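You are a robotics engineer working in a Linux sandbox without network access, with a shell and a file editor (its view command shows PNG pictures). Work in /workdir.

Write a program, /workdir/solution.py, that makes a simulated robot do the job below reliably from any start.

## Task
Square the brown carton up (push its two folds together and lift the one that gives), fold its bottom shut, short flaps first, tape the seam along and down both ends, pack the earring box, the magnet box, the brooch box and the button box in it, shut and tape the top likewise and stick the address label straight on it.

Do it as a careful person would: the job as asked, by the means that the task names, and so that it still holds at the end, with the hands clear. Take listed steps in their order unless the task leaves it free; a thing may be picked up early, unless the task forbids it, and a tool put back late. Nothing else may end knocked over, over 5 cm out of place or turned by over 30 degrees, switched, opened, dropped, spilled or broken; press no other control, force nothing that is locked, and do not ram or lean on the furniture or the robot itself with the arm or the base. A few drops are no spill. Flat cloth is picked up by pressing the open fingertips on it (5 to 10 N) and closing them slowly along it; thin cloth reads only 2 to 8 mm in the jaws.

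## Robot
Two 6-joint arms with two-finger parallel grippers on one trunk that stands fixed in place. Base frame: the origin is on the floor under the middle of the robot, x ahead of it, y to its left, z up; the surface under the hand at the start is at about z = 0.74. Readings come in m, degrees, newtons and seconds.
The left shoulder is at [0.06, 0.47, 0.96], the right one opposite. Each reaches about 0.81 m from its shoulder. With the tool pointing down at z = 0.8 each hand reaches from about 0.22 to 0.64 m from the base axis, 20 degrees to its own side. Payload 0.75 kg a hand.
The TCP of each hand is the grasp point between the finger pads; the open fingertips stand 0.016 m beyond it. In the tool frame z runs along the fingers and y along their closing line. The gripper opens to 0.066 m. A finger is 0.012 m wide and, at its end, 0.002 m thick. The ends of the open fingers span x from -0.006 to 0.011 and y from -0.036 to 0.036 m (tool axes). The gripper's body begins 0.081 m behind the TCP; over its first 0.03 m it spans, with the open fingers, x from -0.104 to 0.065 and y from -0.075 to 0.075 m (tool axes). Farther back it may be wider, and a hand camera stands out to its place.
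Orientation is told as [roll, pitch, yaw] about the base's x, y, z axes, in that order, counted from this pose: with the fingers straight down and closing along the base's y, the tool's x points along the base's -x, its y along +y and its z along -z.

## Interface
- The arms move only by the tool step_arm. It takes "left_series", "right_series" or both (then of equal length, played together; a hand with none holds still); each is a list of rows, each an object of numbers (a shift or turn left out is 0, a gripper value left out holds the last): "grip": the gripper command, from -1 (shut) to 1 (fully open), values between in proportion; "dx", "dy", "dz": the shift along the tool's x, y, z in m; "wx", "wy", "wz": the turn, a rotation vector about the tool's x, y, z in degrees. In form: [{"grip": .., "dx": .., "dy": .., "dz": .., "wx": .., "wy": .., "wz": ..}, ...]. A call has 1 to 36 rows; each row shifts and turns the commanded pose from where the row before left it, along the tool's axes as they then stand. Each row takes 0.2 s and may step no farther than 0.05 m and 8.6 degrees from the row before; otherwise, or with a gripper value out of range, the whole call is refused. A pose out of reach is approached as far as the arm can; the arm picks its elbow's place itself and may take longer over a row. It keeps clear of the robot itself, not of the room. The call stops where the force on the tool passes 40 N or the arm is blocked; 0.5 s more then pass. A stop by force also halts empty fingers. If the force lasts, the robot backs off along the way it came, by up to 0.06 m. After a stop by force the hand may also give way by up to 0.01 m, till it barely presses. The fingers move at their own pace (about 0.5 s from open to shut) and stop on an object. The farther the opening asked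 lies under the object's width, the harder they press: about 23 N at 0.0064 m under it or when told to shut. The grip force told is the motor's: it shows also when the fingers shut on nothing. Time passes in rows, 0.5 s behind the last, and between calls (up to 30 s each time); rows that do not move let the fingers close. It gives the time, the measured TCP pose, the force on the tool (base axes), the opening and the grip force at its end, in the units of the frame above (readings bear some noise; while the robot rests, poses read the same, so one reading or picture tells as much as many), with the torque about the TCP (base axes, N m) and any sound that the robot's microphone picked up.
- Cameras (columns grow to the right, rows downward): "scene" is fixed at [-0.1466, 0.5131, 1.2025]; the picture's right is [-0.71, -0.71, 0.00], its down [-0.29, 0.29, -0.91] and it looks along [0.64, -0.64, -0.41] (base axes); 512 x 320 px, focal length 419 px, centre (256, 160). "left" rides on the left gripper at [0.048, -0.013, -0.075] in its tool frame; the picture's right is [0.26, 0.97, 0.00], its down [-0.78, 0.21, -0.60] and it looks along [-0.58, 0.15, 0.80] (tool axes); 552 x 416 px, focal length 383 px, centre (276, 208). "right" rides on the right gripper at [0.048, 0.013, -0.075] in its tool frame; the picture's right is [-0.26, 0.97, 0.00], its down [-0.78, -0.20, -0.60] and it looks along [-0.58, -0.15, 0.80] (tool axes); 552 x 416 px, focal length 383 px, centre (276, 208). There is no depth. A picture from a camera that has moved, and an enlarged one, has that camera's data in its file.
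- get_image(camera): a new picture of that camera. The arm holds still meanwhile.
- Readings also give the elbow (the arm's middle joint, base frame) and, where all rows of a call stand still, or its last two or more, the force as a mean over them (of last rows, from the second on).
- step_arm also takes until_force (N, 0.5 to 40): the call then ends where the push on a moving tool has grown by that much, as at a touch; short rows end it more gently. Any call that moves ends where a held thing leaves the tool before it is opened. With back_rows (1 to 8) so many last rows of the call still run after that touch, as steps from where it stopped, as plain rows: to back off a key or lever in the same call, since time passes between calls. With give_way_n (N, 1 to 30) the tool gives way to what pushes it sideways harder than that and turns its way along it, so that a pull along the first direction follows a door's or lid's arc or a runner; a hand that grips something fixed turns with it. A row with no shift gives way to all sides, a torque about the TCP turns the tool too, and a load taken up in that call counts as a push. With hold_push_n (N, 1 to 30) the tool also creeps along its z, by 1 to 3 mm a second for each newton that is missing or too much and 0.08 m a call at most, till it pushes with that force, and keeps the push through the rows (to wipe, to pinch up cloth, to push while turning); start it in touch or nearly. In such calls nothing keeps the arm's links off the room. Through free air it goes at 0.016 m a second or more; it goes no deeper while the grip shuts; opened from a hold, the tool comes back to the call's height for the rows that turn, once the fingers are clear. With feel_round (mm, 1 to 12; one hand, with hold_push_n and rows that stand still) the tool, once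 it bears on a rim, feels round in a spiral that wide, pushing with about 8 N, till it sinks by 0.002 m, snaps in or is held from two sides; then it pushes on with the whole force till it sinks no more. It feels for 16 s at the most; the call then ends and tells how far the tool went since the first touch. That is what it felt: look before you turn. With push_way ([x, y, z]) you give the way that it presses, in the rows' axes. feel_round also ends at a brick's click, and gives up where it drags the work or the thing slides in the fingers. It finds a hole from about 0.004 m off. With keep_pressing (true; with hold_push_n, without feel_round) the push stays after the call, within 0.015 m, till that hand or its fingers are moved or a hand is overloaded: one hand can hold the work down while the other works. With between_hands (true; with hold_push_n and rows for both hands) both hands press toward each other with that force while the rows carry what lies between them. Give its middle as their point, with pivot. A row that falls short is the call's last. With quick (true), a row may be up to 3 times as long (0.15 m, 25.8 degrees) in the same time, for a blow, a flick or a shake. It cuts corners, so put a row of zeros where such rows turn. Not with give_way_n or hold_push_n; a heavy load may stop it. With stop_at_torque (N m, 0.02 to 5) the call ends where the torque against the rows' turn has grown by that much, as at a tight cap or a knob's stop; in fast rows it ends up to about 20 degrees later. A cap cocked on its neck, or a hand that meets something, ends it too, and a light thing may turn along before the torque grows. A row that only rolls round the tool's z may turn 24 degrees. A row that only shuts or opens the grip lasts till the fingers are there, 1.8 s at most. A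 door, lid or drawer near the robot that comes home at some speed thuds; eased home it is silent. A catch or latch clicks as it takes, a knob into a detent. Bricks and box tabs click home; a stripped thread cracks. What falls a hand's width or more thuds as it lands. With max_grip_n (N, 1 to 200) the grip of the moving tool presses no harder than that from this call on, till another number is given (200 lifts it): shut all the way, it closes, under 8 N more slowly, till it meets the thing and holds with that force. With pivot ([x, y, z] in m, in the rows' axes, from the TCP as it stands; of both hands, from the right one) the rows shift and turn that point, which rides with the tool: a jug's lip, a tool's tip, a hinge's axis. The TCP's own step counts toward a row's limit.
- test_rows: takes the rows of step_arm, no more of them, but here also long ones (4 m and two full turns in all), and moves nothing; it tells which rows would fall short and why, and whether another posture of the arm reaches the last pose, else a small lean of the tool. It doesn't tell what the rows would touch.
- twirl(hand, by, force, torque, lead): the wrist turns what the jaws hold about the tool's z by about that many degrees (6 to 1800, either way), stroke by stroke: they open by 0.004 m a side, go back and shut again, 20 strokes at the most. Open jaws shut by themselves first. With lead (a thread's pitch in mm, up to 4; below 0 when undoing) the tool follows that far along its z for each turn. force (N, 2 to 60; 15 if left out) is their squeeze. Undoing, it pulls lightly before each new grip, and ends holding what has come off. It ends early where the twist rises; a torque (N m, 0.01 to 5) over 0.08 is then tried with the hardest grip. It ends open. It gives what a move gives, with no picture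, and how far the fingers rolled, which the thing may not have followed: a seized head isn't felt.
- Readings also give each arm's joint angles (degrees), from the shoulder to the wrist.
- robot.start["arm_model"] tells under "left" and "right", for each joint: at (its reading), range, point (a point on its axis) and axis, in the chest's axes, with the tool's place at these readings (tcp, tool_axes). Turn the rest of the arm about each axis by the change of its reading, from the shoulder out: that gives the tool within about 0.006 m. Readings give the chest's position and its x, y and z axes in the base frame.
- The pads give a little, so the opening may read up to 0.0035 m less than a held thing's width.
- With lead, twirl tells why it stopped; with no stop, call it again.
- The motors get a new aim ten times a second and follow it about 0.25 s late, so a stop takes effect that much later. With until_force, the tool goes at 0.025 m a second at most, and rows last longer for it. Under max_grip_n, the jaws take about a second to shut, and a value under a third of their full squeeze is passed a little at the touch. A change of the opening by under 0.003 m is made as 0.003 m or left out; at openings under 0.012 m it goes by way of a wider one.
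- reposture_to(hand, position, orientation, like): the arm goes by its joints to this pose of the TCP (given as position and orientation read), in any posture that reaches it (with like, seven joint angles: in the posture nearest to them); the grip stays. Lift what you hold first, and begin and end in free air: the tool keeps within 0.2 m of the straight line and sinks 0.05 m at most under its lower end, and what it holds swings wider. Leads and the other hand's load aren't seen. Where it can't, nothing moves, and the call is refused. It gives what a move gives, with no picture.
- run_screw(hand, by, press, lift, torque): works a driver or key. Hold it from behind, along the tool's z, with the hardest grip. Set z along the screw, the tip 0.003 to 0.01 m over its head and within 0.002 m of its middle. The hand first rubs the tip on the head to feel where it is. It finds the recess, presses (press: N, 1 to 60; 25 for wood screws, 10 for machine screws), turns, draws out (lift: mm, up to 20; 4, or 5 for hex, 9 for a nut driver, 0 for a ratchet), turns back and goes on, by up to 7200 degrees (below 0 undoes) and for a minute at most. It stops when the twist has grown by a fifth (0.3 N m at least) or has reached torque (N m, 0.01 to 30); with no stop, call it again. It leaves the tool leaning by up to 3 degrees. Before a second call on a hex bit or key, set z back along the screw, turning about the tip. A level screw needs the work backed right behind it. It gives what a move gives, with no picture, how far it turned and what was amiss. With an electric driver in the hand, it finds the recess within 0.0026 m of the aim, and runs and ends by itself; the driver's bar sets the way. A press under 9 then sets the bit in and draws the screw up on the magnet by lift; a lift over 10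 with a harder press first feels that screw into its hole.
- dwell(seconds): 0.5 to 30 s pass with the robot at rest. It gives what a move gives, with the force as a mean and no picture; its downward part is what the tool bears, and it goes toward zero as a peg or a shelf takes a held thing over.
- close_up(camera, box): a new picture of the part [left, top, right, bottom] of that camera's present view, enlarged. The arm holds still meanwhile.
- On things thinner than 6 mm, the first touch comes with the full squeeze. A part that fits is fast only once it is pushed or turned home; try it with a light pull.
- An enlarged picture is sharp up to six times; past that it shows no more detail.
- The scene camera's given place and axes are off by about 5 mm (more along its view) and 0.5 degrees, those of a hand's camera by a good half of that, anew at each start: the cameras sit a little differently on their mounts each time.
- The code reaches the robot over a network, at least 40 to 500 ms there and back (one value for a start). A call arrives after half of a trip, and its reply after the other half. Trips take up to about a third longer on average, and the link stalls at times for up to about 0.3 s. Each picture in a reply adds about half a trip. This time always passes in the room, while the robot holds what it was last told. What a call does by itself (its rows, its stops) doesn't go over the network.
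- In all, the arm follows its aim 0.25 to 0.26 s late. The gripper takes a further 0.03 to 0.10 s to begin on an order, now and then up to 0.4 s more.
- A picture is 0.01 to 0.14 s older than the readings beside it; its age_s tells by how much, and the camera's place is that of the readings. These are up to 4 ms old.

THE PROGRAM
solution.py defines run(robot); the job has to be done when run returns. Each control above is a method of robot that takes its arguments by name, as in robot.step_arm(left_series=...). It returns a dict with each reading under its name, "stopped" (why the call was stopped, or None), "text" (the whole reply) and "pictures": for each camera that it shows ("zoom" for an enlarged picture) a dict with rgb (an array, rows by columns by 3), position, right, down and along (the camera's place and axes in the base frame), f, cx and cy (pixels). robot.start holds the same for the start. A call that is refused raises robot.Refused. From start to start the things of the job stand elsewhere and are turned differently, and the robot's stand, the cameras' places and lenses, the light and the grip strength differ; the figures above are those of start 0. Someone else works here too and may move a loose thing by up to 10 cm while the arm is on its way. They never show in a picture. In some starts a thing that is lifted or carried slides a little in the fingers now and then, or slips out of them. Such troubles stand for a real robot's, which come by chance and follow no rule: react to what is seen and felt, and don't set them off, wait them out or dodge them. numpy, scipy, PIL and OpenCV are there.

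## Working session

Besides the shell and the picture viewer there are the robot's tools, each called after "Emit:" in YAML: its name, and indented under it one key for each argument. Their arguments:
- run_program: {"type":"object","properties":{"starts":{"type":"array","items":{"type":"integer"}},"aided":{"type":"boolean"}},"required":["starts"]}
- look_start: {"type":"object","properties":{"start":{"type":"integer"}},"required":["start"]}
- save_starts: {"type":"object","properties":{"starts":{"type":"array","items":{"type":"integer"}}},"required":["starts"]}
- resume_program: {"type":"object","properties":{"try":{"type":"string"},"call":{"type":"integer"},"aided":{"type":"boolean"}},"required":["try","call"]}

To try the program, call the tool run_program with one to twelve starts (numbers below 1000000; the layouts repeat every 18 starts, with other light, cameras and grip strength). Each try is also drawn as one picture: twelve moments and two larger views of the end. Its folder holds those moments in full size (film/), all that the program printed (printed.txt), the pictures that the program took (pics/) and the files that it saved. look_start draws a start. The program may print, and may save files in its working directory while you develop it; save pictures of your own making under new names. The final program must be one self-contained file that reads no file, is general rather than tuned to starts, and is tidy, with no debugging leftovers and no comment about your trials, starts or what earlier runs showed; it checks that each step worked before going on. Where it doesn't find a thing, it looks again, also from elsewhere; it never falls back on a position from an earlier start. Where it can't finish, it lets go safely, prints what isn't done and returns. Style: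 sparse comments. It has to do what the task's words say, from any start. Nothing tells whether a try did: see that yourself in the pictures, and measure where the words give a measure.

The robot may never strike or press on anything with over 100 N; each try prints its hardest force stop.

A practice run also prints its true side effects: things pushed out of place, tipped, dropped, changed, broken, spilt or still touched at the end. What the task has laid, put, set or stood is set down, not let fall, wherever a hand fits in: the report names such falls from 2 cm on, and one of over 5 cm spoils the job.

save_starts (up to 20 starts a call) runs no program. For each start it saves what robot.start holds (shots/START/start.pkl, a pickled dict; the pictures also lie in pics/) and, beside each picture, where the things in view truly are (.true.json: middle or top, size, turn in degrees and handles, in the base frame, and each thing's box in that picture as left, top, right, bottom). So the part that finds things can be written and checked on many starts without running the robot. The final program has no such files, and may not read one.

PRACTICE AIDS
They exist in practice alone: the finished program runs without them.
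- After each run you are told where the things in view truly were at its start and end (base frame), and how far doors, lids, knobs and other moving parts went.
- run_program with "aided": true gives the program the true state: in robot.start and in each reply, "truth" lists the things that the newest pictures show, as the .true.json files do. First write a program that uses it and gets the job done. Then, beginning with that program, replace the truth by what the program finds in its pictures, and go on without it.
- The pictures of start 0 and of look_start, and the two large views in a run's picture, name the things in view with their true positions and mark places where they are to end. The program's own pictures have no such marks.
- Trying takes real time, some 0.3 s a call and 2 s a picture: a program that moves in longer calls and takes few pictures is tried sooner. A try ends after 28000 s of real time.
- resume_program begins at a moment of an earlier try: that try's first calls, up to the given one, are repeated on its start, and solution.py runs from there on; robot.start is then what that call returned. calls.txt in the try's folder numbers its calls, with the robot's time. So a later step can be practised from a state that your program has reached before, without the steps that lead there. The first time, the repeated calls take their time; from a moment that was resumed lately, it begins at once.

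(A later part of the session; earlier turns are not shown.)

```bash
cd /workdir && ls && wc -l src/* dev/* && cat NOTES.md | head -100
```

```text
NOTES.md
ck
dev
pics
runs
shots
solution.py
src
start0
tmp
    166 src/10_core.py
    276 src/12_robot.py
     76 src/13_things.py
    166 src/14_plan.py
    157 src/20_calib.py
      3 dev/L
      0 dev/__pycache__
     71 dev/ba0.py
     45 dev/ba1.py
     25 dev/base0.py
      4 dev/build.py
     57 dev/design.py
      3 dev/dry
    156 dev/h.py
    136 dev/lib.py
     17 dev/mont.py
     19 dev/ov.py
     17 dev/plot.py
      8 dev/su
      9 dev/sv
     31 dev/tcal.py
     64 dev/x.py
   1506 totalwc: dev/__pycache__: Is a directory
```

```bash
cd /workdir && cat src/10_core.py src/12_robot.py
```

```text
"""Erects a flat carton, tapes its bottom, packs four boxes, tapes its top and labels it."""
import cv2
import numpy as np
from scipy import ndimage, sparse
from scipy.optimize import least_squares
from scipy.sparse.linalg import spsolve
from scipy.spatial.transform import Rotation

X, Y, Z = np.eye(3)
TABLE = 0.74
HANDS = ('left', 'right')
DOWN = np.diag([-1.0, 1.0, -1.0])


class Trouble(Exception):
    pass


def vec(*v):
    return np.array(v, float)


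def unit(v):
    return np.asarray(v, float) / np.linalg.norm(v)


def norm(v):
    return float(np.linalg.norm(v))


def wrap(deg, period=360.0):
    return (deg + period / 2) % period - period / 2


def turn(rv):
    """Rotation matrix of a rotation vector in degrees."""
    return cv2.Rodrigues(np.radians(np.asarray(rv, float)))[0]


def spin(axis, degrees):
    """Rotation matrices about a coordinate axis, for one angle or many."""
    a, i, j = np.radians(degrees), (axis + 1) % 3, (axis + 2) % 3
    R = np.zeros(np.shape(a) + (3, 3))
    R[..., axis, axis] = 1
    R[..., i, i] = R[..., j, j] = np.cos(a)
    R[..., j, i] = np.sin(a)
    R[..., i, j] = -R[..., j, i]
    return R


def rotvec(R):
    return Rotation.from_matrix(R).as_rotvec(degrees=True)


def rpy(roll, pitch, yaw):
    return turn(Z * yaw) @ turn(Y * pitch) @ turn(X * roll) @ DOWN


def heading(v):
    return float(np.degrees(np.arctan2(v[1], v[0])))


def axes(z, y):
    """Tool axes with the fingers along z, closing along y."""
    z = unit(z)
    y = unit(np.asarray(y, float) - z * np.dot(y, z))
    return np.stack([np.cross(y, z), y, z], 1)


class Pose:
    def __init__(self, p, R=None):
        self.p = np.array(p, float)
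        self.R = np.eye(3) if R is None else np.array(R, float)

    def __matmul__(self, other):
        if isinstance(other, Pose):
            return Pose(self.p + self.R @ other.p, self.R @ other.R)
        return np.asarray(other) @ self.R.T + self.p

    def __add__(self, shift):
        return Pose(self.p + shift, self.R)

    def __sub__(self, shift):
        return Pose(self.p - shift, self.R)

    @property
    def inv(self):
        return Pose(-self.R.T @ self.p, self.R.T)

    def about(self, point, rv):
        R = turn(rv)
        return Pose(point + R @ (self.p - point), R @ self.R)

    def toward(self, other, share):
        return Pose(self.p + (other.p - self.p) * share, self.R @ turn(rotvec(self.R.T @ other.R) * share))

    def apart(self, other):
        return norm(other.p - self.p), norm(rotvec(self.R.T @ other.R))


class Block:
    """A cuboid between two corners of a frame: obstacle, occluder and part of a model."""

    def __init__(self, frame, low, high):
        low, high = np.minimum(low, high), np.maximum(low, high)
        self.pose, self.half = frame @ Pose((low + high) / 2), (high - low) / 2

    def points(self, spacing):
        ticks = [np.linspace(-h, h, int(2 * h / spacing) + 2) if 2 * h > spacing / 3 else [0.0] for h in self.half]
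        return self.pose @ np.stack(np.meshgrid(*ticks), -1).reshape(-1, 3)


class Solid:
    def __init__(self, blocks):
        self.p = np.array([b.pose.p for b in blocks]).reshape(-1, 1, 3)
        self.R = np.array([b.pose.R for b in blocks]).reshape(-1, 3, 3)
        self.half = np.array([b.half for b in blocks]).reshape(-1, 1, 3)

    def distance(self, points):
        d = np.abs((points - self.p) @ self.R) - self.half
        return (np.linalg.norm(np.maximum(d, 0), axis=2) + np.minimum(d.max(2), 0)).min(0, initial=9.0)

    def depth(self, eye, rays):
        """How many of its lengths each ray runs before it meets the solid."""
        start, step = (eye - self.p) @ self.R, rays @ self.R + 1e-12
        a, b = (-self.half - start) / step, (self.half - start) / step
        enter, leave = np.minimum(a, b).max(2), np.maximum(a, b).min(2)
        return np.where((enter <= leave) & (enter > 0), enter, np.inf).min(0, initial=np.inf)


class Camera:
    """A picture and the place it was taken from."""

    def __init__(self, picture):
        self.rgb = np.ascontiguousarray(picture['rgb'])
        R = np.stack([picture[k] for k in ('right', 'down', 'along')], 1)
        self.pose = Pose(picture['position'], Rotation.from_matrix(R).as_matrix())
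        self.f = float(picture['f'])
        self.centre = vec(picture['cx'], picture['cy']) - 0.5
        self.size = vec(self.rgb.shape[1], self.rgb.shape[0])
        self.clear = np.ones(self.rgb.shape[:2], bool)

    def project(self, points):
        d = (np.asarray(points) - self.pose.p) @ self.pose.R
        return self.centre + self.f * d[..., :2] / np.maximum(d[..., 2:], 1e-3)

    def rays(self, pixels):
        d = (np.asarray(pixels, float) - self.centre) / self.f
        return np.concatenate([d, np.ones_like(d[..., :1])], -1) @ self.pose.R.T

    def hide(self, points):
        """Masks the hull of points that belong to the robot."""
        near = points[(points - self.pose.p) @ self.pose.R[:, 2] > 0.008]
        if len(near) > 2:
            hull = cv2.convexHull(np.clip(self.project(near), -2e4, 2e4).astype(np.int32))
            self.clear &= cv2.fillConvexPoly(np.zeros(self.clear.shape, np.uint8), hull, 1) == 0

    def sample(self, image, pixels):
        flat = np.clip(pixels, -9, 9999).astype(np.float32).reshape(-1, 2)
        rows = np.resize(flat, (len(flat) // 4096 + 1, min(max(len(flat), 1), 4096), 2))
        values = cv2.remap(image, rows, None, cv2.INTER_LINEAR).reshape((-1,) + image.shape[2:])
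        return values[:len(flat)].reshape(pixels.shape[:-1] + image.shape[2:])

    def hit(self, pixels, level, normal=Z):
        r = self.rays(pixels)
        return self.pose.p + r * ((level - self.pose.p @ normal) / (r @ normal))[..., None]


# ---------------------------------------------------------------- the robot

class Arm:
    """Kinematics and shape of one arm, its calibration and the state of its command."""
    UPPER, FORE, HAND, CRANK = 0.3059, 0.3, 0.2, 11.31
    LOW = vec(-170, -100, 6, -170, -101, -171)
    HIGH = vec(170, 67, 174, 170, 122, 171)
    FRICTION = vec(0.13, 0.82, 0.36, 0.13, 0.16, 0.2)
    SAG = vec(0, 1.55, 2.0, 10.0, 4.5, 0)
    GIVE = vec(0.3, 0.23, 0.23, 0.6, 0.4, 3.0)
    SWEEP = np.radians([0.6, 0.6, 0.45, 0.25, 0.3, 0.15])
    FINGER = np.array([[0.003, 0.002, 0.010, 0.007], [0.002, 0.005, -0.005, 0.011],
                       [-0.001, 0.009, -0.025, 0.016], [-0.005, 0.013, -0.05, 0.022]])
    PALM = np.array([[x, y, -0.081, 0.014] for x in (-0.019, 0.009) for y in np.linspace(-0.064, 0.064, 6)]
                    + [[-0.082, 0, -0.115, 0.031], [-0.045, 0, -0.135, 0.022]])

    def __init__(self, name, model):
        self.name = name
        self.side = 1 if name == 'left' else -1
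        self.shoulder = vec(*model['point'][1]) + vec(0, 0, 0.96)
        self.signs = vec(-self.side, 1, 1, -self.side, 1, -self.side)
        self.offset = np.zeros(6)
        self.mount = Pose(np.zeros(3))
        self.bias = np.zeros(6)
        self.drift = np.zeros(6)
        self.command = self.goal = self.q = self.read = self.read_q = self.force = None
        self.gap = 0.066
        self.held = np.zeros((0, 4))
        self.weight, self.centre_of_mass = 0.0, np.zeros(3)

    def chain(self, q):
        """Tool pose, joint axes and a point on each axis, for one posture or many."""
        q = np.transpose(q)
        R = spin(2, q[0])
        elbow = self.shoulder + self.UPPER * (R @ spin(1, q[1] + self.CRANK))[..., 2]
        fore = R @ spin(1, q[1] + q[2] - 90)
        wrist = elbow + self.FORE * fore[..., 0]
        rolled = fore @ spin(0, q[3])
        bent = rolled @ spin(1, q[4])
        tool = bent @ spin(0, q[5]) @ spin(1, 90)
        base = self.shoulder + 0 * elbow
        directions = np.array([R[..., 2], R[..., 1], R[..., 1], fore[..., 0], rolled[..., 1], bent[..., 0]])
        return Pose(wrist + self.HAND * tool[..., 2], tool), directions, np.array([base, base, elbow, wrist, wrist, wrist])

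    def forward(self, q):
        return self.chain(q)[0]

    def inverse(self, pose, near):
        w = pose.p - self.HAND * pose.R[:, 2] - self.shoulder
        a, b = self.UPPER, self.FORE
        d = np.clip(norm(w), 0.05, a + b - 1e-6)
        lift = np.degrees(np.arctan2(w[2], np.hypot(w[0], w[1])) + np.arccos((a * a + d * d - b * b) / (2 * a * d)))
        slope = lift - 180 + np.degrees(np.arccos((a * a + b * b - d * d) / (2 * a * b)))
        q = vec(heading(w), 90 - lift - self.CRANK, lift + self.CRANK - slope, 0, 0, 0)
        M = spin(1, slope) @ spin(2, -q[0]) @ pose.R @ spin(1, -90)
        wrist = np.degrees([np.arctan2(M[1, 0], -M[2, 0]), np.arccos(np.clip(M[0, 0], -1, 1)), np.arctan2(M[0, 1], M[0, 2])])
        options = [near[3:] + wrap(v - near[3:]) for v in (wrist, vec(wrist[0] + 180, -wrist[1], wrist[2] + 180))]
        q[3:] = min(options, key=lambda v: norm(v - near[3:]))
        return q

    def postures(self, pose):
        q = self.inverse(pose, vec(0, 0, 0, 0, 90, 0))
        return [np.r_[q[:3], wrap(w)] for w in (q[3:], vec(q[3] + 180, -q[4], q[5] + 180))]

    def track(self, poses, q, step=0.025, twist=8.0):
        """Joint angles along straight lines through the poses, beginning at q."""
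        qs = [q]
        for a, b in zip(poses, poses[1:]):
            shift, angle = a.apart(b)
            n = int(max(shift / step, angle / twist)) + 1
            for k in range(1, n + 1):
                qs.append(self.inverse(a.toward(b, k / n), qs[-1]))
        return np.array(qs)

    def margin(self, q):
        """Degrees left before a joint limit or the stretched elbow."""
        q = np.atleast_2d(q)
        r = q - self.offset
        return float(min((r - self.LOW).min(), (self.HIGH - r).min(), q[:, 2].min() - self.CRANK - 12))

    def body(self, q, gap=None):
        """Spheres that cover the arm: 4 upper arm, 6 forearm, 2 wrist, then the hand and what it holds."""
        tool, _, joints = self.chain(q)
        finger = self.FINGER + [0, (self.gap if gap is None else gap) / 2, 0, 0]
        hand = np.vstack([[[0, 0, -0.16, 0.034], [0, 0, -0.122, 0.034], [0.049, -0.013 * self.side, -0.088, 0.021]],
                          self.PALM, finger, finger * [1, -1, 1, 1], self.held])
        centres = np.concatenate([np.linspace(joints[1], joints[2], 7, axis=-2)[..., 3:, :],
                                  np.linspace(joints[2], joints[3], 7, axis=-2)[..., 1:, :],
                                  tool.p[..., None, :] + hand[:, :3] @ np.swapaxes(tool.R, -1, -2)], -2)
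        return centres, np.r_[[0.042] * 4, [0.036] * 6, hand[:, 3]]

    def hulls(self, q):
        """Convex pieces of the arm, for masking pictures."""
        tool = self.forward(q)
        for s in (1, -1):
            yield tool @ np.array([[x, s * (self.gap / 2 + y), 0.0175 - d] for d in np.linspace(0, 0.09, 19)
                                   for x in (-0.0045 - 0.42 * d, 0.0105 + 0.17 * d) for y in (-0.0012, 0.004 + 0.42 * d)])
        ball = Rotation.create_group('O').apply(unit([1, 2, 3])) * 1.3
        centres, radii = self.body(q)
        for group in (np.s_[:4], np.s_[3:10], np.s_[9:12], np.s_[13:25], np.s_[25:27], np.s_[11:13]):
            yield (centres[group, None] + radii[group, None, None] * ball).reshape(-1, 3)

    def bearing(self, pose, force, at=None):
        """The aim with which the soft joints, standing at pose, push with that force."""
        q = self.inverse(pose, self.q)
        tool, directions, points = self.chain(q)
        torque = (directions * np.cross((pose.p if at is None else at) - points, force)).sum(1)
        return pose @ tool.inv @ self.forward(q + self.GIVE * torque)

    def motor_aim(self, q, drift):
        """The pose to command so that the sagging, sticking joints arrive at q."""
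        tool, directions, points = self.chain(q)
        lever = lambda j, p: np.cross(p - points[j], -Z) @ directions[j]
        hand = tool.p - 0.11 * tool.R[:, 2]
        load = vec(0, 0.4 * lever(1, points[2]) + 0.6 * lever(1, points[3]), 0.4 * lever(2, points[3]), 0, 0, 0)
        load += [0.7 * lever(j, hand) for j in range(6)]
        carried = self.weight * vec(*[lever(j, tool @ self.centre_of_mass) for j in range(6)])
        return self.forward(q - self.offset - self.SAG * load - self.GIVE * carried + self.FRICTION * drift + self.bias)

    def take(self, reading):
        self.read = Pose(reading[self.name + '_position'], rpy(*reading[self.name + '_orientation']))
        near = np.delete(reading[self.name + '_joint angles'], 2) * self.signs
        self.read_q = self.inverse(self.read, near)
        self.gap = reading[self.name + '_finger_gap']
        self.force = vec(*reading[self.name + '_force'])

    @property
    def now(self):
        return self.forward(self.read_q + self.offset)

    def rebase(self):
        self.q = self.read_q + self.offset
        self.goal = self.forward(self.q)

    def true_camera(self, pose, read_q):
        return self.forward(read_q + self.offset) @ self.forward(read_q).inv @ pose @ self.mount


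class Rig:
    """Both arms and the cameras, in calibrated coordinates."""

    def __init__(self, robot):
        self.robot = robot
        self.arms = {h: Arm(h, robot.start['arm_model'][h]) for h in HANDS}
        self.left, self.right = self.arms['left'], self.arms['right']
        self.scene = Camera(robot.start['pictures']['scene'])
        self.take(robot.start)
        for arm in self.arms.values():
            arm.rebase()
            arm.command = arm.read

    def take(self, reading):
        self.reading = reading
        for arm in self.arms.values():
            arm.take(reading)

    def call(self, name, **arguments):
        reply = getattr(self.robot, name)(**arguments)
        if 'left_position' in reply:
            self.take(reply)
        return reply

    def look(self, name, box=None):
        if box is None:
            view = Camera(self.call('get_image', camera=name)['pictures'][name])
        else:
            view = Camera(self.call('close_up', camera=name, box=[int(b) for b in box])['pictures']['zoom'])
        view.name, view.told = name, view.pose
        if name == 'scene':
            view.pose = self.scene.pose
        else:
            arm = self.arms[name]
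            view.read_q = arm.read_q
            view.pose = arm.true_camera(view.told, view.read_q)
        for arm in self.arms.values():
            for k, hull in enumerate(arm.hulls(arm.read_q + arm.offset)):
                if k < 2 or arm.name != name:
                    view.hide(hull)
        return view

    def reposture(self, hand, q):
        """Goes by the joints, which also pins the commanded pose down."""
        arm = self.arms[hand]
        arm.drift = np.sign(q - arm.q)
        aim = arm.motor_aim(q, arm.drift)
        angles = Rotation.from_matrix(aim.R @ DOWN).as_euler('xyz', degrees=True)
        self.call('reposture_to', hand=hand, position=aim.p.tolist(), orientation=angles.tolist(),
                  like=np.insert((q - arm.offset) * arm.signs, 2, 0).tolist())
        arm.command, arm.q, arm.goal = aim, q.copy(), arm.forward(q)

    def move(self, left=None, right=None, step=0.03, twist=7.0, **options):
        """Straight lines through the given poses; True unless the robot stopped short."""
        ways = {h: w if isinstance(w, list) else [w] for h, w in zip(HANDS, (left, right)) if w is not None}
        tracks = {h: [] for h in ways}
        at = {h: self.arms[h].goal for h in ways}
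        q = {h: self.arms[h].q for h in ways}
        for leg in zip(*ways.values()):
            spans = np.array([at[h].apart(to) for h, to in zip(ways, leg)]).max(0)
            n = max(1, int(np.ceil(max(spans[0] / step, spans[1] / twist) - 1e-6)))
            for h, to in zip(ways, leg):
                for k in range(1, n + 1):
                    q[h] = self.arms[h].inverse(at[h].toward(to, k / n), q[h])
                    tracks[h].append(q[h])
                at[h] = to
        return self.play(tracks, **options)

    def swing(self, left=None, right=None, pace=6.5, **options):
        """Straight lines in joint space to the given joint angles."""
        ends = {h: q for h, q in zip(HANDS, (left, right)) if q is not None}
        n = max(1, int(np.ceil(max(np.abs(q - self.arms[h].q).max() for h, q in ends.items()) / pace)))
        return self.play({h: list(np.linspace(self.arms[h].q, q, n + 1)[1:]) for h, q in ends.items()}, **options)

    def play(self, tracks, grip=None, rest=0, **options):
        grips = grip if isinstance(grip, dict) else {h: grip for h in tracks}
        steps = {}
        for h, track in tracks.items():
            arm = self.arms[h]
            q, drift, steps[h] = arm.q, arm.drift, []
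            for to in track + track[-1:] * rest:
                if arm.margin(to) < min(-2.0, arm.margin(q) - 0.01):
                    raise Trouble(f'a place is out of reach of the {h} arm')
                drift = np.clip(drift + (to - q) / 0.12, -1, 1)
                steps[h].append((to, drift, arm.motor_aim(to, drift)))
                q = to
        rows = {h: [] for h in tracks}
        last = {h: self.arms[h].command for h in tracks}
        for group in zip(*steps.values()):
            spans = np.array([last[h].apart(s[2]) for h, s in zip(tracks, group)]).max(0)
            n = max(1, int(np.ceil(max(spans[0] / 0.048, spans[1] / 8.4))))
            for h, (q, drift, aim) in zip(tracks, group):
                rows[h] += [(q, drift, last[h].toward(aim, k / n)) for k in range(1, n + 1)]
                last[h] = aim
        for first in range(0, len(next(iter(rows.values()))), 36):
            series = {}
            for h in tracks:
                arm, series[h + '_series'] = self.arms[h], []
                for q, drift, aim in rows[h][first:first + 36]:
                    d = arm.command.inv @ aim
                    row = dict(zip(('dx', 'dy', 'dz', 'wx', 'wy', 'wz'), np.r_[d.p, rotvec(d.R)].tolist()))
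                    if grips.get(h) is not None:
                        row['grip'] = float(grips[h])
                    series[h + '_series'].append(row)
                    arm.command, arm.q, arm.drift = aim, q, drift
                arm.goal = arm.forward(arm.q)
            reply = self.call('step_arm', **series, **options)
            if 'out of reach' in reply['text']:
                raise Trouble('a place is out of reach')
            if reply['stopped']:
                for h in tracks:
                    arm = self.arms[h]
                    arm.command = arm.read
                    arm.rebase()
                return False
        return True

    def grip(self, hand, gap, rest=1, **options):
        value = np.clip(gap / 0.033 - 1, -1, 1)
        self.play({hand: [self.arms[hand].q]}, grip=value, rest=rest, **options)
        return self.arms[hand].gap

    def settle(self, *hands, within=0.0015, tries=3):
        """Takes up what the joints still lack of the goal; for free air."""
        for _ in range(tries):
            late = [h for h in hands if self.arms[h].now.apart(self.arms[h].goal)[0] > within
                    or self.arms[h].now.apart(self.arms[h].goal)[1] > within * 500]
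            if not late:
                break
            for h in late:
                arm = self.arms[h]
                error = np.clip(arm.q - arm.read_q - arm.offset, -2, 2)
                back = (error * arm.drift < 0) & (np.abs(error) > 0.15)
                arm.bias = np.clip(arm.bias + np.where(error * arm.drift > 0, 0.9, 0.6 * back) * error, -3, 3)
                arm.drift = np.where(back | (error * arm.drift > 0), np.sign(error), arm.drift)
            self.play({h: [self.arms[h].q] for h in late})
```

```bash
cd /workdir && cat src/13_things.py src/14_plan.py src/20_calib.py
```

```text
# ---------------------------------------------------------------- the things

def flat(x, y, yaw, z=TABLE):
    return Pose((x, y, z), spin(2, yaw))


class Thing:
    """A rigid thing made of cuboids, each given as (low corner, high corner)."""

    def __init__(self, pose, parts):
        self.pose, self.parts = pose, parts

    def blocks(self):
        return [Block(self.pose, low, high) for low, high in self.parts]


class Carton:
    """The frame has x along the long walls and z along the tube; flap angles count inward from straight on."""
    LONG, WIDE, BOARD, FLAP = 0.21, 0.15, 0.0035, 0.076
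    HINGE = 0.048, 0.044
    END, SIDE, LID = LONG / 2 + BOARD, WIDE / 2 + BOARD, HINGE[0] + BOARD

    def __init__(self, pose, shear=2.0):
        self.pose, self.shear = pose, shear
        self.flaps = np.zeros((2, 4))

    def corners(self):
        """Hinge lines counter-clockwise; the first wall is the one that lay on the table."""
        a, b = vec(-self.LONG, -self.WIDE, 0) / 2, vec(self.LONG, -self.WIDE, 0) / 2
        rise = self.WIDE * spin(2, self.shear)[:, 0]
        return np.array([a, b, b + rise, a + rise])

    def wall(self, k):
        a, b = self.corners()[[k, (k + 1) % 4]]
        return self.pose @ Pose((a + b) / 2, spin(2, heading(b - a)))

    def flap(self, k, angle, end=1):
        """Frame on the hinge: z along the flap, y out of its inner face."""
        return self.wall(k) @ Pose(end * self.HINGE[k % 2] * Z, spin(0, -end * angle))

    def blocks(self):
        blocks = []
        for k in range(4):
            half, high = (self.LONG, self.WIDE)[k % 2] / 2, self.HINGE[k % 2]
            blocks.append(Block(self.wall(k), (-half, -self.BOARD, -high), (half, 0, high)))
            for end, angle in zip((1, -1), self.flaps[:, k]):
                blocks.append(Block(self.flap(k, angle, end), (self.BOARD - half, -self.BOARD, 0),
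                                    (half - self.BOARD, 0, end * self.FLAP)))
        return blocks


BOXES = {'earring box': (0.052, 0.052, 0.026), 'magnet box': (0.075, 0.05, 0.03),
         'brooch box': (0.062, 0.05, 0.024), 'button box': (0.08, 0.045, 0.028)}
GUN = [((-0.153, -0.027, 0.016), (-0.027, -0.006, 0.042)), ((-0.021, -0.048, 0.002), (0.087, 0.06, 0.056)),
       ((0.07, -0.07, 0.0), (0.148, -0.015, 0.058))]
FEEDER = [((-0.06, -0.059, 0), (0.06, 0.059, 0.075)), ((-0.038, -0.084, 0.07), (0.038, -0.059, 0.078))]


def box(name, pose):
    length, width, height = BOXES[name]
    return Thing(pose, [((-length / 2, -width / 2, 0), (length / 2, width / 2, height))])


def leaflet(foot):
    return Thing(foot @ Pose(0 * Z, spin(1, 36)), [((0, -0.21, 0), (0.004, 0.21, 0.328))])


def fixtures(rig):
    origin = Pose(0 * Z)
    robot = [((-0.4, -0.7, 0), (0.19, 0.7, 0.84))] + [(a.shoulder - (0.07, 0.07, 0.2), a.shoulder + (0.06, 0.07, 0.04))
                                                    for a in rig.arms.values()]
    beyond = [((0.8, -1, 0), (1.0, 1, 1.6)), ((0.24, 0.38, 0), (1.0, 1, 0.83)), ((0.55, 0.43, 0), (1.0, 1, 1.05))]
    return {'table': Thing(origin, [((0.19, -1, 0), (1.0, 1, TABLE))]), 'robot': Thing(origin, robot),
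            'beyond': Thing(origin, beyond)}


# ---------------------------------------------------------------- planning

class Room:
    """What one arm has to keep clear of; only its fingers and their load may meet what it is to touch."""

    def __init__(self, rig, hand, touch=(), ignore=()):
        self.arm = rig.arms[hand]
        blocks = {name: thing.blocks() for name, thing in rig.things.items() if name not in ignore}
        self.everything = Solid([b for group in blocks.values() for b in group])
        self.untouchable = Solid([b for name, group in blocks.items() if name not in touch for b in group])
        other = rig.arms[HANDS[1 - HANDS.index(hand)]]
        self.other = None if 'arm' in ignore else other.body(other.q)

    def clearance(self, qs, gap=None):
        centres, radii = self.arm.body(np.atleast_2d(qs), gap)
        gaps = [solid.distance(centres[:, part].reshape(-1, 3)).reshape(len(centres), -1) - radii[part]
                for solid, part in ((self.everything, np.s_[:27]), (self.untouchable, np.s_[27:]))]
        gaps.append(between((centres[:, :7], radii[:7]), (centres[:, 12:], radii[12:])))
        if self.other:
            gaps.append(between((centres, radii), self.other) - 0.01)
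        return np.hstack(gaps).min(1)

    def rate(self, poses, gap=None):
        """The better wrist posture for a way through the poses, as (score, joint angles); below 0 it can't be done."""
        best = -9.0, None
        for q in self.arm.postures(poses[0]):
            if self.arm.margin(q) < 0:
                continue
            qs = self.arm.track(poses, q)
            slack = min(self.arm.margin(qs) / 12, (np.abs(qs[:, 4]).min() - 8) / 15, 1)
            if slack > max(best[0], 0) - 0.3:
                slack = min(slack, self.clearance(qs, gap).min() / 0.02)
                if slack > 0:
                    slack *= 1 - np.abs(q - self.arm.q).sum() / 4000
            if slack > best[0]:
                best = slack, qs
        return best

    def path(self, start, goal, margin, allowed=None):
        """Corners of a joint space path that keeps the margin, or nearly as much as its ends do."""
        arm, rng = self.arm, np.random.default_rng(0)
        ends = np.array([start, goal])
        given = self.clearance(ends) - 0.002

        def free(a, b):
            qs = np.linspace(a, b, int(np.abs(b - a) @ arm.SWEEP / 0.015) + 2)
            need = np.minimum(margin, (given + 0.08 * (np.abs(qs[:, None] - ends) @ arm.SWEEP)).min(1))
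            return (all((self.clearance(qs[k::4]) >= need[k::4]).all() for k in range(min(4, len(qs))))
                    and (allowed is None or allowed(arm.chain(qs)[0].R).all()))

        def trace(tree, k):
            return [] if k is None else trace(tree, tree[k][1]) + [tree[k][0]]

        def grow(tree, to, reach):
            k = int((np.abs(np.array([node[0] for node in tree]) - to) @ arm.SWEEP).argmin())
            share = min(1.0, reach / (np.abs(to - tree[k][0]) @ arm.SWEEP + 1e-9))
            q = tree[k][0] + (to - tree[k][0]) * share
            if free(tree[k][0], q):
                tree.append((q, k))
                return q

        if free(start, goal):
            return [start, goal]
        trees = [(start, None)], [(goal, None)]
        for attempt in range(3000):
            mine, theirs = trees[attempt % 2], trees[1 - attempt % 2]
            spread = vec(15, 20, 20, 20, 20, 20) * rng.uniform(0.2, 1.5 + attempt / 300)
            to = start + (goal - start) * rng.integers(3) / 2 + rng.normal(size=6) * spread - vec(0, 10, 0, 0, 0, 0)
            q = grow(mine, np.clip(to, arm.LOW + vec(8, 60, 40, 8, 8, 8), arm.HIGH - 8), rng.choice([0.08, 0.25, 1.0]))
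            if q is not None and grow(theirs, q, 9.0) is not None:
                corners = trace(trees[0], len(trees[0]) - 1) + trace(trees[1], len(trees[1]) - 1)[-2::-1]
                for _ in range(40):
                    i, j = sorted(rng.integers(len(corners) - 1, size=2))
                    a, b = (corners[k] + (corners[k + 1] - corners[k]) * rng.random() for k in (i, j))
                    if i < j and len(corners) - (j - i) < 6 and free(a, b):
                        corners[i + 1:j + 1] = a, b
                    k = rng.integers(len(corners))
                    if 0 < k < len(corners) - 1 and free(corners[k - 1], corners[k + 1]):
                        del corners[k]
                return corners


def between(a, b):
    """For each sphere of a, the gap to the nearest sphere of b."""
    return (np.linalg.norm(a[0][..., None, :] - b[0][..., None, :, :], axis=-1) - b[1]).min(-1) - a[1]


class Mover(Rig):
    """Adds moves that keep clear of the known things."""

    def __init__(self, robot):
        super().__init__(robot)
        self.things = fixtures(self)

    def travel(self, hand, q, gap=None, pace=0.035, allowed=None):
        arm = self.arms[hand]
        for attempt in range(3):
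            if gap is not None and gap < arm.gap - 0.003:
                self.grip(hand, gap)
            room = Room(self, hand)
            corners = room.path(arm.q, q, 0.025, allowed) or room.path(arm.q, q, 0.01, allowed)
            if corners is None:
                raise Trouble(f'no free way for the {hand} arm')
            arm.bias = np.zeros(6)
            if self.follow(hand, corners, pace):
                if gap is not None and gap > arm.gap + 0.003:
                    self.grip(hand, gap)
                return
        raise Trouble(f'the {hand} arm is blocked')

    def follow(self, hand, corners, pace):
        """Rows along a joint space path; past the straight wrist it goes by the joints."""
        arm, track = self.arms[hand], []
        for a, b in zip(corners, corners[1:]):
            tips = arm.body(np.linspace(a, b, 9))[0][:, 10:]
            length = np.linalg.norm(np.diff(tips, axis=0), axis=2).max(1).sum()
            track += list(np.linspace(a, b, int(max(length / pace, np.abs(b - a).max() / (200 * pace))) + 2)[1:]) + [b]
        rows = []
        for k, q in enumerate(track):
            if min(abs(q[4]), abs((rows or [arm.q])[-1][4])) > 11:
                rows.append(q)
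                continue
            if rows and not self.play({hand: rows}):
                return False
            rows = []
            if abs(q[4]) > 11 or k == len(track) - 1 or np.abs(q - arm.q).max() > 25 and abs(q[4]) > 4:
                self.reposture(hand, q)
        return not rows or self.play({hand: rows}, rest=1)

    def choose(self, options, gap=None, touch=(), ignore=(), enough=0.85):
        """The best of (cost, ways, note), with ways as poses for each hand; gives its joint tracks and its note."""
        rooms, best = {}, (0.0, None)
        for cost, ways, note in sorted(options, key=lambda option: option[0]):
            if 1 - cost < best[0] or best[0] > enough - cost:
                break
            score, tracks = 1.0, {}
            for hand, poses in ways.items():
                if hand not in rooms:
                    rooms[hand] = Room(self, hand, touch, tuple(ignore) + ('arm',) * (len(ways) > 1))
                slack, tracks[hand] = rooms[hand].rate(poses, gap)
                score = min(score, slack)
                if score * (1 - cost) <= best[0]:
                    break
            else:
                best = score * (1 - cost), (tracks, note)
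        return best[1]

    def enter(self, options, what, gap=None, touch=(), ignore=(), **travel):
        """Goes to the first poses of the best option and gives its note."""
        chosen = self.choose(options, gap, touch, ignore)
        if chosen is None:
            raise Trouble(f'no way to {what}')
        tracks, note = chosen
        if len(tracks) > 1:
            for hand, other in (HANDS, HANDS[::-1]):
                if between(self.arms[hand].body(self.arms[hand].q), self.arms[other].body(tracks[other][0])).min() < 0.04:
                    self.withdraw(hand)
        for hand, qs in tracks.items():
            self.travel(hand, qs[0], gap, **travel)
        return note

    def withdraw(self, hand):
        arm = self.arms[hand]
        self.travel(hand, min(arm.postures(Pose((0.3, 0.36 * arm.side, 1.02), rpy(0, -25, 0))), key=lambda q: norm(q - arm.q)))


# ---------------------------------------------------------------- calibration

def features(view):
    grey = cv2.cvtColor(view.rgb, cv2.COLOR_RGB2GRAY)
    grey = cv2.convertScaleAbs(grey, alpha=200.0 / max(np.percentile(grey, 98), 20))
    points, marks = cv2.SIFT_create(1500, contrastThreshold=0.012).detectAndCompute(grey, view.clear.astype(np.uint8))
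    if marks is None:
        return np.zeros((0, 2)), np.zeros((0, 128), np.float32)
    return np.array([k.pt for k in points]) - 0.25, np.sqrt(marks / (marks.sum(1, keepdims=True) + 1e-9))


def link_features(views, found, slack):
    """Tracks of features that look alike and whose rays meet within slack (radians)."""
    rays = [v.rays(f[0]) for v, f in zip(views, found)]
    rays = [r / np.linalg.norm(r, axis=1, keepdims=True) for r in rays]
    links = []
    for i, a in enumerate(views):
        for j, b in enumerate(views[:i]):
            base = b.pose.p - a.pose.p
            if min(len(rays[i]), len(rays[j])) < 2 or norm(base) < 0.01:
                continue
            cost = 2 - 2 * found[i][1] @ found[j][1].T
            planes = np.cross(base, rays[i])
            planes /= np.linalg.norm(planes, axis=1, keepdims=True)
            cost[np.abs(planes @ rays[j].T) > slack] = 4
            best = cost.argmin(1)
            two = np.partition(cost, 1, axis=1)
            own = np.arange(len(best))
            good = (two[:, 0] < 0.55 * np.minimum(two[:, 1], 0.45)) & (cost.argmin(0)[best] == own)
            own, best = own[good], best[good]
            if slack > 0.02:
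                if len(own) < 10:
                    continue
                flat = lambda v, px: (px - v.centre) / v.f
                kept = cv2.findEssentialMat(flat(a, found[i][0][own]), flat(b, found[j][0][best]), np.eye(3),
                                            cv2.RANSAC, 0.999, 1.2 / a.f)[1]
                if kept is None or kept.sum() < 10:
                    continue
                own, best = own[kept[:, 0] > 0], best[kept[:, 0] > 0]
            links += [((i, int(m)), (j, int(n))) for m, n in zip(own, best)]
    groups = {}
    for a, b in links:
        ga, gb = groups.setdefault(a, {a[0]: a[1]}), groups.setdefault(b, {b[0]: b[1]})
        if ga is not gb and not ga.keys() & gb.keys():
            ga.update(gb)
            groups.update({item: ga for item in gb.items()})
    points, sightings = [], []
    for group in {id(g): g for g in groups.values()}.values():
        across = [np.eye(3) - np.outer(rays[i][k], rays[i][k]) for i, k in group.items()]
        if np.linalg.eigvalsh(sum(across))[0] < 0.01:
            continue
        p = np.linalg.solve(sum(across), sum(Q @ views[i].pose.p for Q, i in zip(across, group)))
        if TABLE - 0.08 < p[2] < 1.1 and 0.2 < p[0] < 1.0:
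            sightings += [(i, len(points), *found[i][0][k]) for i, k in group.items()]
            points.append(p)
    return np.array(points), np.array(sightings)


def adjust(rig, views, points, sightings, blur):
    """Bundle adjustment of the joint offsets, the camera mounts and the scene camera."""
    which, point, pixels = sightings[:, 0].astype(int), sightings[:, 1].astype(int), sightings[:, 2:]
    focal = np.array([v.f for v in views])[which, None]
    centre = np.array([v.centre for v in views])[which]
    spread = np.r_[np.tile([1.0, 1.0, 1.0, 3.0, 3.0, 4.0] + [0.004] * 3 + [0.25] * 3, 2), [0.007] * 3, [0.5] * 3]
    scene_told = Camera(rig.robot.start['pictures']['scene']).pose

    def state():
        parts = [np.r_[a.offset, a.mount.p, rotvec(a.mount.R)] for a in rig.arms.values()]
        d = scene_told.inv @ rig.scene.pose
        return np.r_[parts[0], parts[1], d.p, rotvec(d.R)]

    def apply(x):
        for arm, v in zip(rig.arms.values(), x[:24].reshape(2, 12)):
            arm.offset, arm.mount = v[:6].copy(), Pose(v[6:9], turn(v[9:]))
        rig.scene.pose = scene_told @ Pose(x[24:27], turn(x[27:]))
        for v in views:
            v.pose = rig.scene.pose if v.name == 'scene' else rig.arms[v.name].true_camera(v.told, v.read_q)

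    x = state()
    for step in range(24):
        apply(x)
        moves = np.zeros((len(views), 6, 30))
        for v, m in zip(views, moves):
            first = {'left': 6, 'right': 18, 'scene': 24}[v.name]
            m[:3, first:first + 3], m[3:, first + 3:first + 6] = v.pose.R, np.radians(v.pose.R)
            if v.name != 'scene':
                arm = rig.arms[v.name]
                _, directions, pivots = arm.chain(v.read_q + arm.offset)
                m[:, first - 6:first] = np.radians(np.c_[np.cross(directions, v.pose.p - pivots), directions].T)
        R = np.array([v.pose.R for v in views])[which]
        d = points[point] - np.array([v.pose.p for v in views])[which]
        local = np.einsum('nji,nj->ni', R, d)
        depth = np.maximum(local[:, 2:], 0.02)
        error = centre + focal * local[:, :2] / depth - pixels
        miss = np.linalg.norm(error, axis=1)
        scale = max(0.6, blur * 0.75 ** step)
        weight = (local[:, 2] > 0.03) / (1 + (miss / scale / 2) ** 2) / scale
        lens = np.zeros((len(d), 2, 3))
        lens[:, 0, 0] = lens[:, 1, 1] = 1
        lens[:, :, 2] = -local[:, :2] / depth
        by_point = np.einsum('nij,nkj->nik', lens * (focal / depth * weight[:, None])[:, :, None], R)
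        by_rig = np.concatenate([-by_point, np.cross(by_point, d[:, None, :])], 2) @ moves[which]
        V = np.tile(np.eye(3) * 100.0, (len(points), 1, 1))
        W, g = np.zeros((len(points), 30, 3)), np.zeros((len(points), 3))
        r = error * weight[:, None]
        np.add.at(V, point, by_point.transpose(0, 2, 1) @ by_point)
        np.add.at(W, point, by_rig.transpose(0, 2, 1) @ by_point)
        np.add.at(g, point, np.einsum('nij,ni->nj', by_point, r))
        Vi = np.linalg.inv(V)
        J = by_rig.reshape(-1, 30)
        trust = 0.25
        H = trust * (J.T @ J - np.einsum('pik,pjk->ij', W @ Vi, W)) + np.diag(spread ** -2.0)
        b = trust * (J.T @ r.ravel() - np.einsum('pik,pk->i', W @ Vi, g)) + x / spread ** 2
        dx = -np.linalg.solve(H, b)
        points = points - np.einsum('pij,pj->pi', Vi, g + dx @ W)
        x = x + dx
    apply(x)
    return points, miss, np.linalg.inv(H)


def calibrate(rig, views):
    """Returns the landmarks, how many sightings agree per view, and the uncertainty."""
    found = [features(v) for v in views]
    for slack, blur in ((0.17, 25.0), (0.012, 3.0), (0.005, 1.0)):
        points, sightings = link_features(views, found, slack)
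        if len(points) < 30:
            raise Trouble('too little is seen to calibrate the arms')
        points, miss, covariance = adjust(rig, views, points, sightings, blur)
    good = sightings[miss < 1.2].astype(int)
    for arm in rig.arms.values():
        arm.rebase()
    return points[np.bincount(good[:, 1], minlength=len(points)) >= 3], np.bincount(good[:, 0], minlength=len(views)), covariance


SURVEY = {
    'left': [(-61, -18, 122, 22, 26, -78), (-60, -20, 142, 44, 29, -71), (-24, 9, 82, -32, 93, -51),
             (-33, 26, 65, -40, 97, -66), (-29, 29, 57, -16, 93, 16), (-27, 39, 61, -40, 102, 28),
             (-1, 31, 76, -54, 108, 58), (10, 11, 122, -57, 77, 19), (-39, -12, 125, -71, 22, -26),
             (-47, -7, 130, -17, 22, 39), (4, -18, 152, -77, 49, 75)],
    'right': [(24, 25, 75, 39, 87, 20), (5, -7, 102, 34, 83, 76), (-28, -2, 98, 37, 94, 43),
              (-9, 16, 86, 63, 102, 3), (-44, -27, 119, 44, 80, -61), (-34, -16, 128, 38, 83, -90),
              (24, -33, 151, 73, 23, -38), (51, 7, 93, 5, 71, -30), (46, 7, 75, -18, 97, -38),
              (60, 16, 59, -18, 108, 41), (67, -23, 126, -45, 38, 125)]}


def survey(rig):
    """Looks over the table from many postures and calibrates on what is seen."""
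    for hand, arm in rig.arms.items():
        rig.reposture(hand, arm.inverse(Pose((0.33, 0.2 * arm.side, 1.07), DOWN), vec(0, 0, 90, 0, 90, 0)))
    views = []
    for left, right in zip(SURVEY['left'], SURVEY['right']):
        rig.swing(left=vec(*left), right=vec(*right), rest=2)
        views += [rig.look(h) for h in HANDS]
    views.append(rig.look('scene'))
    return views, calibrate(rig, views)
```

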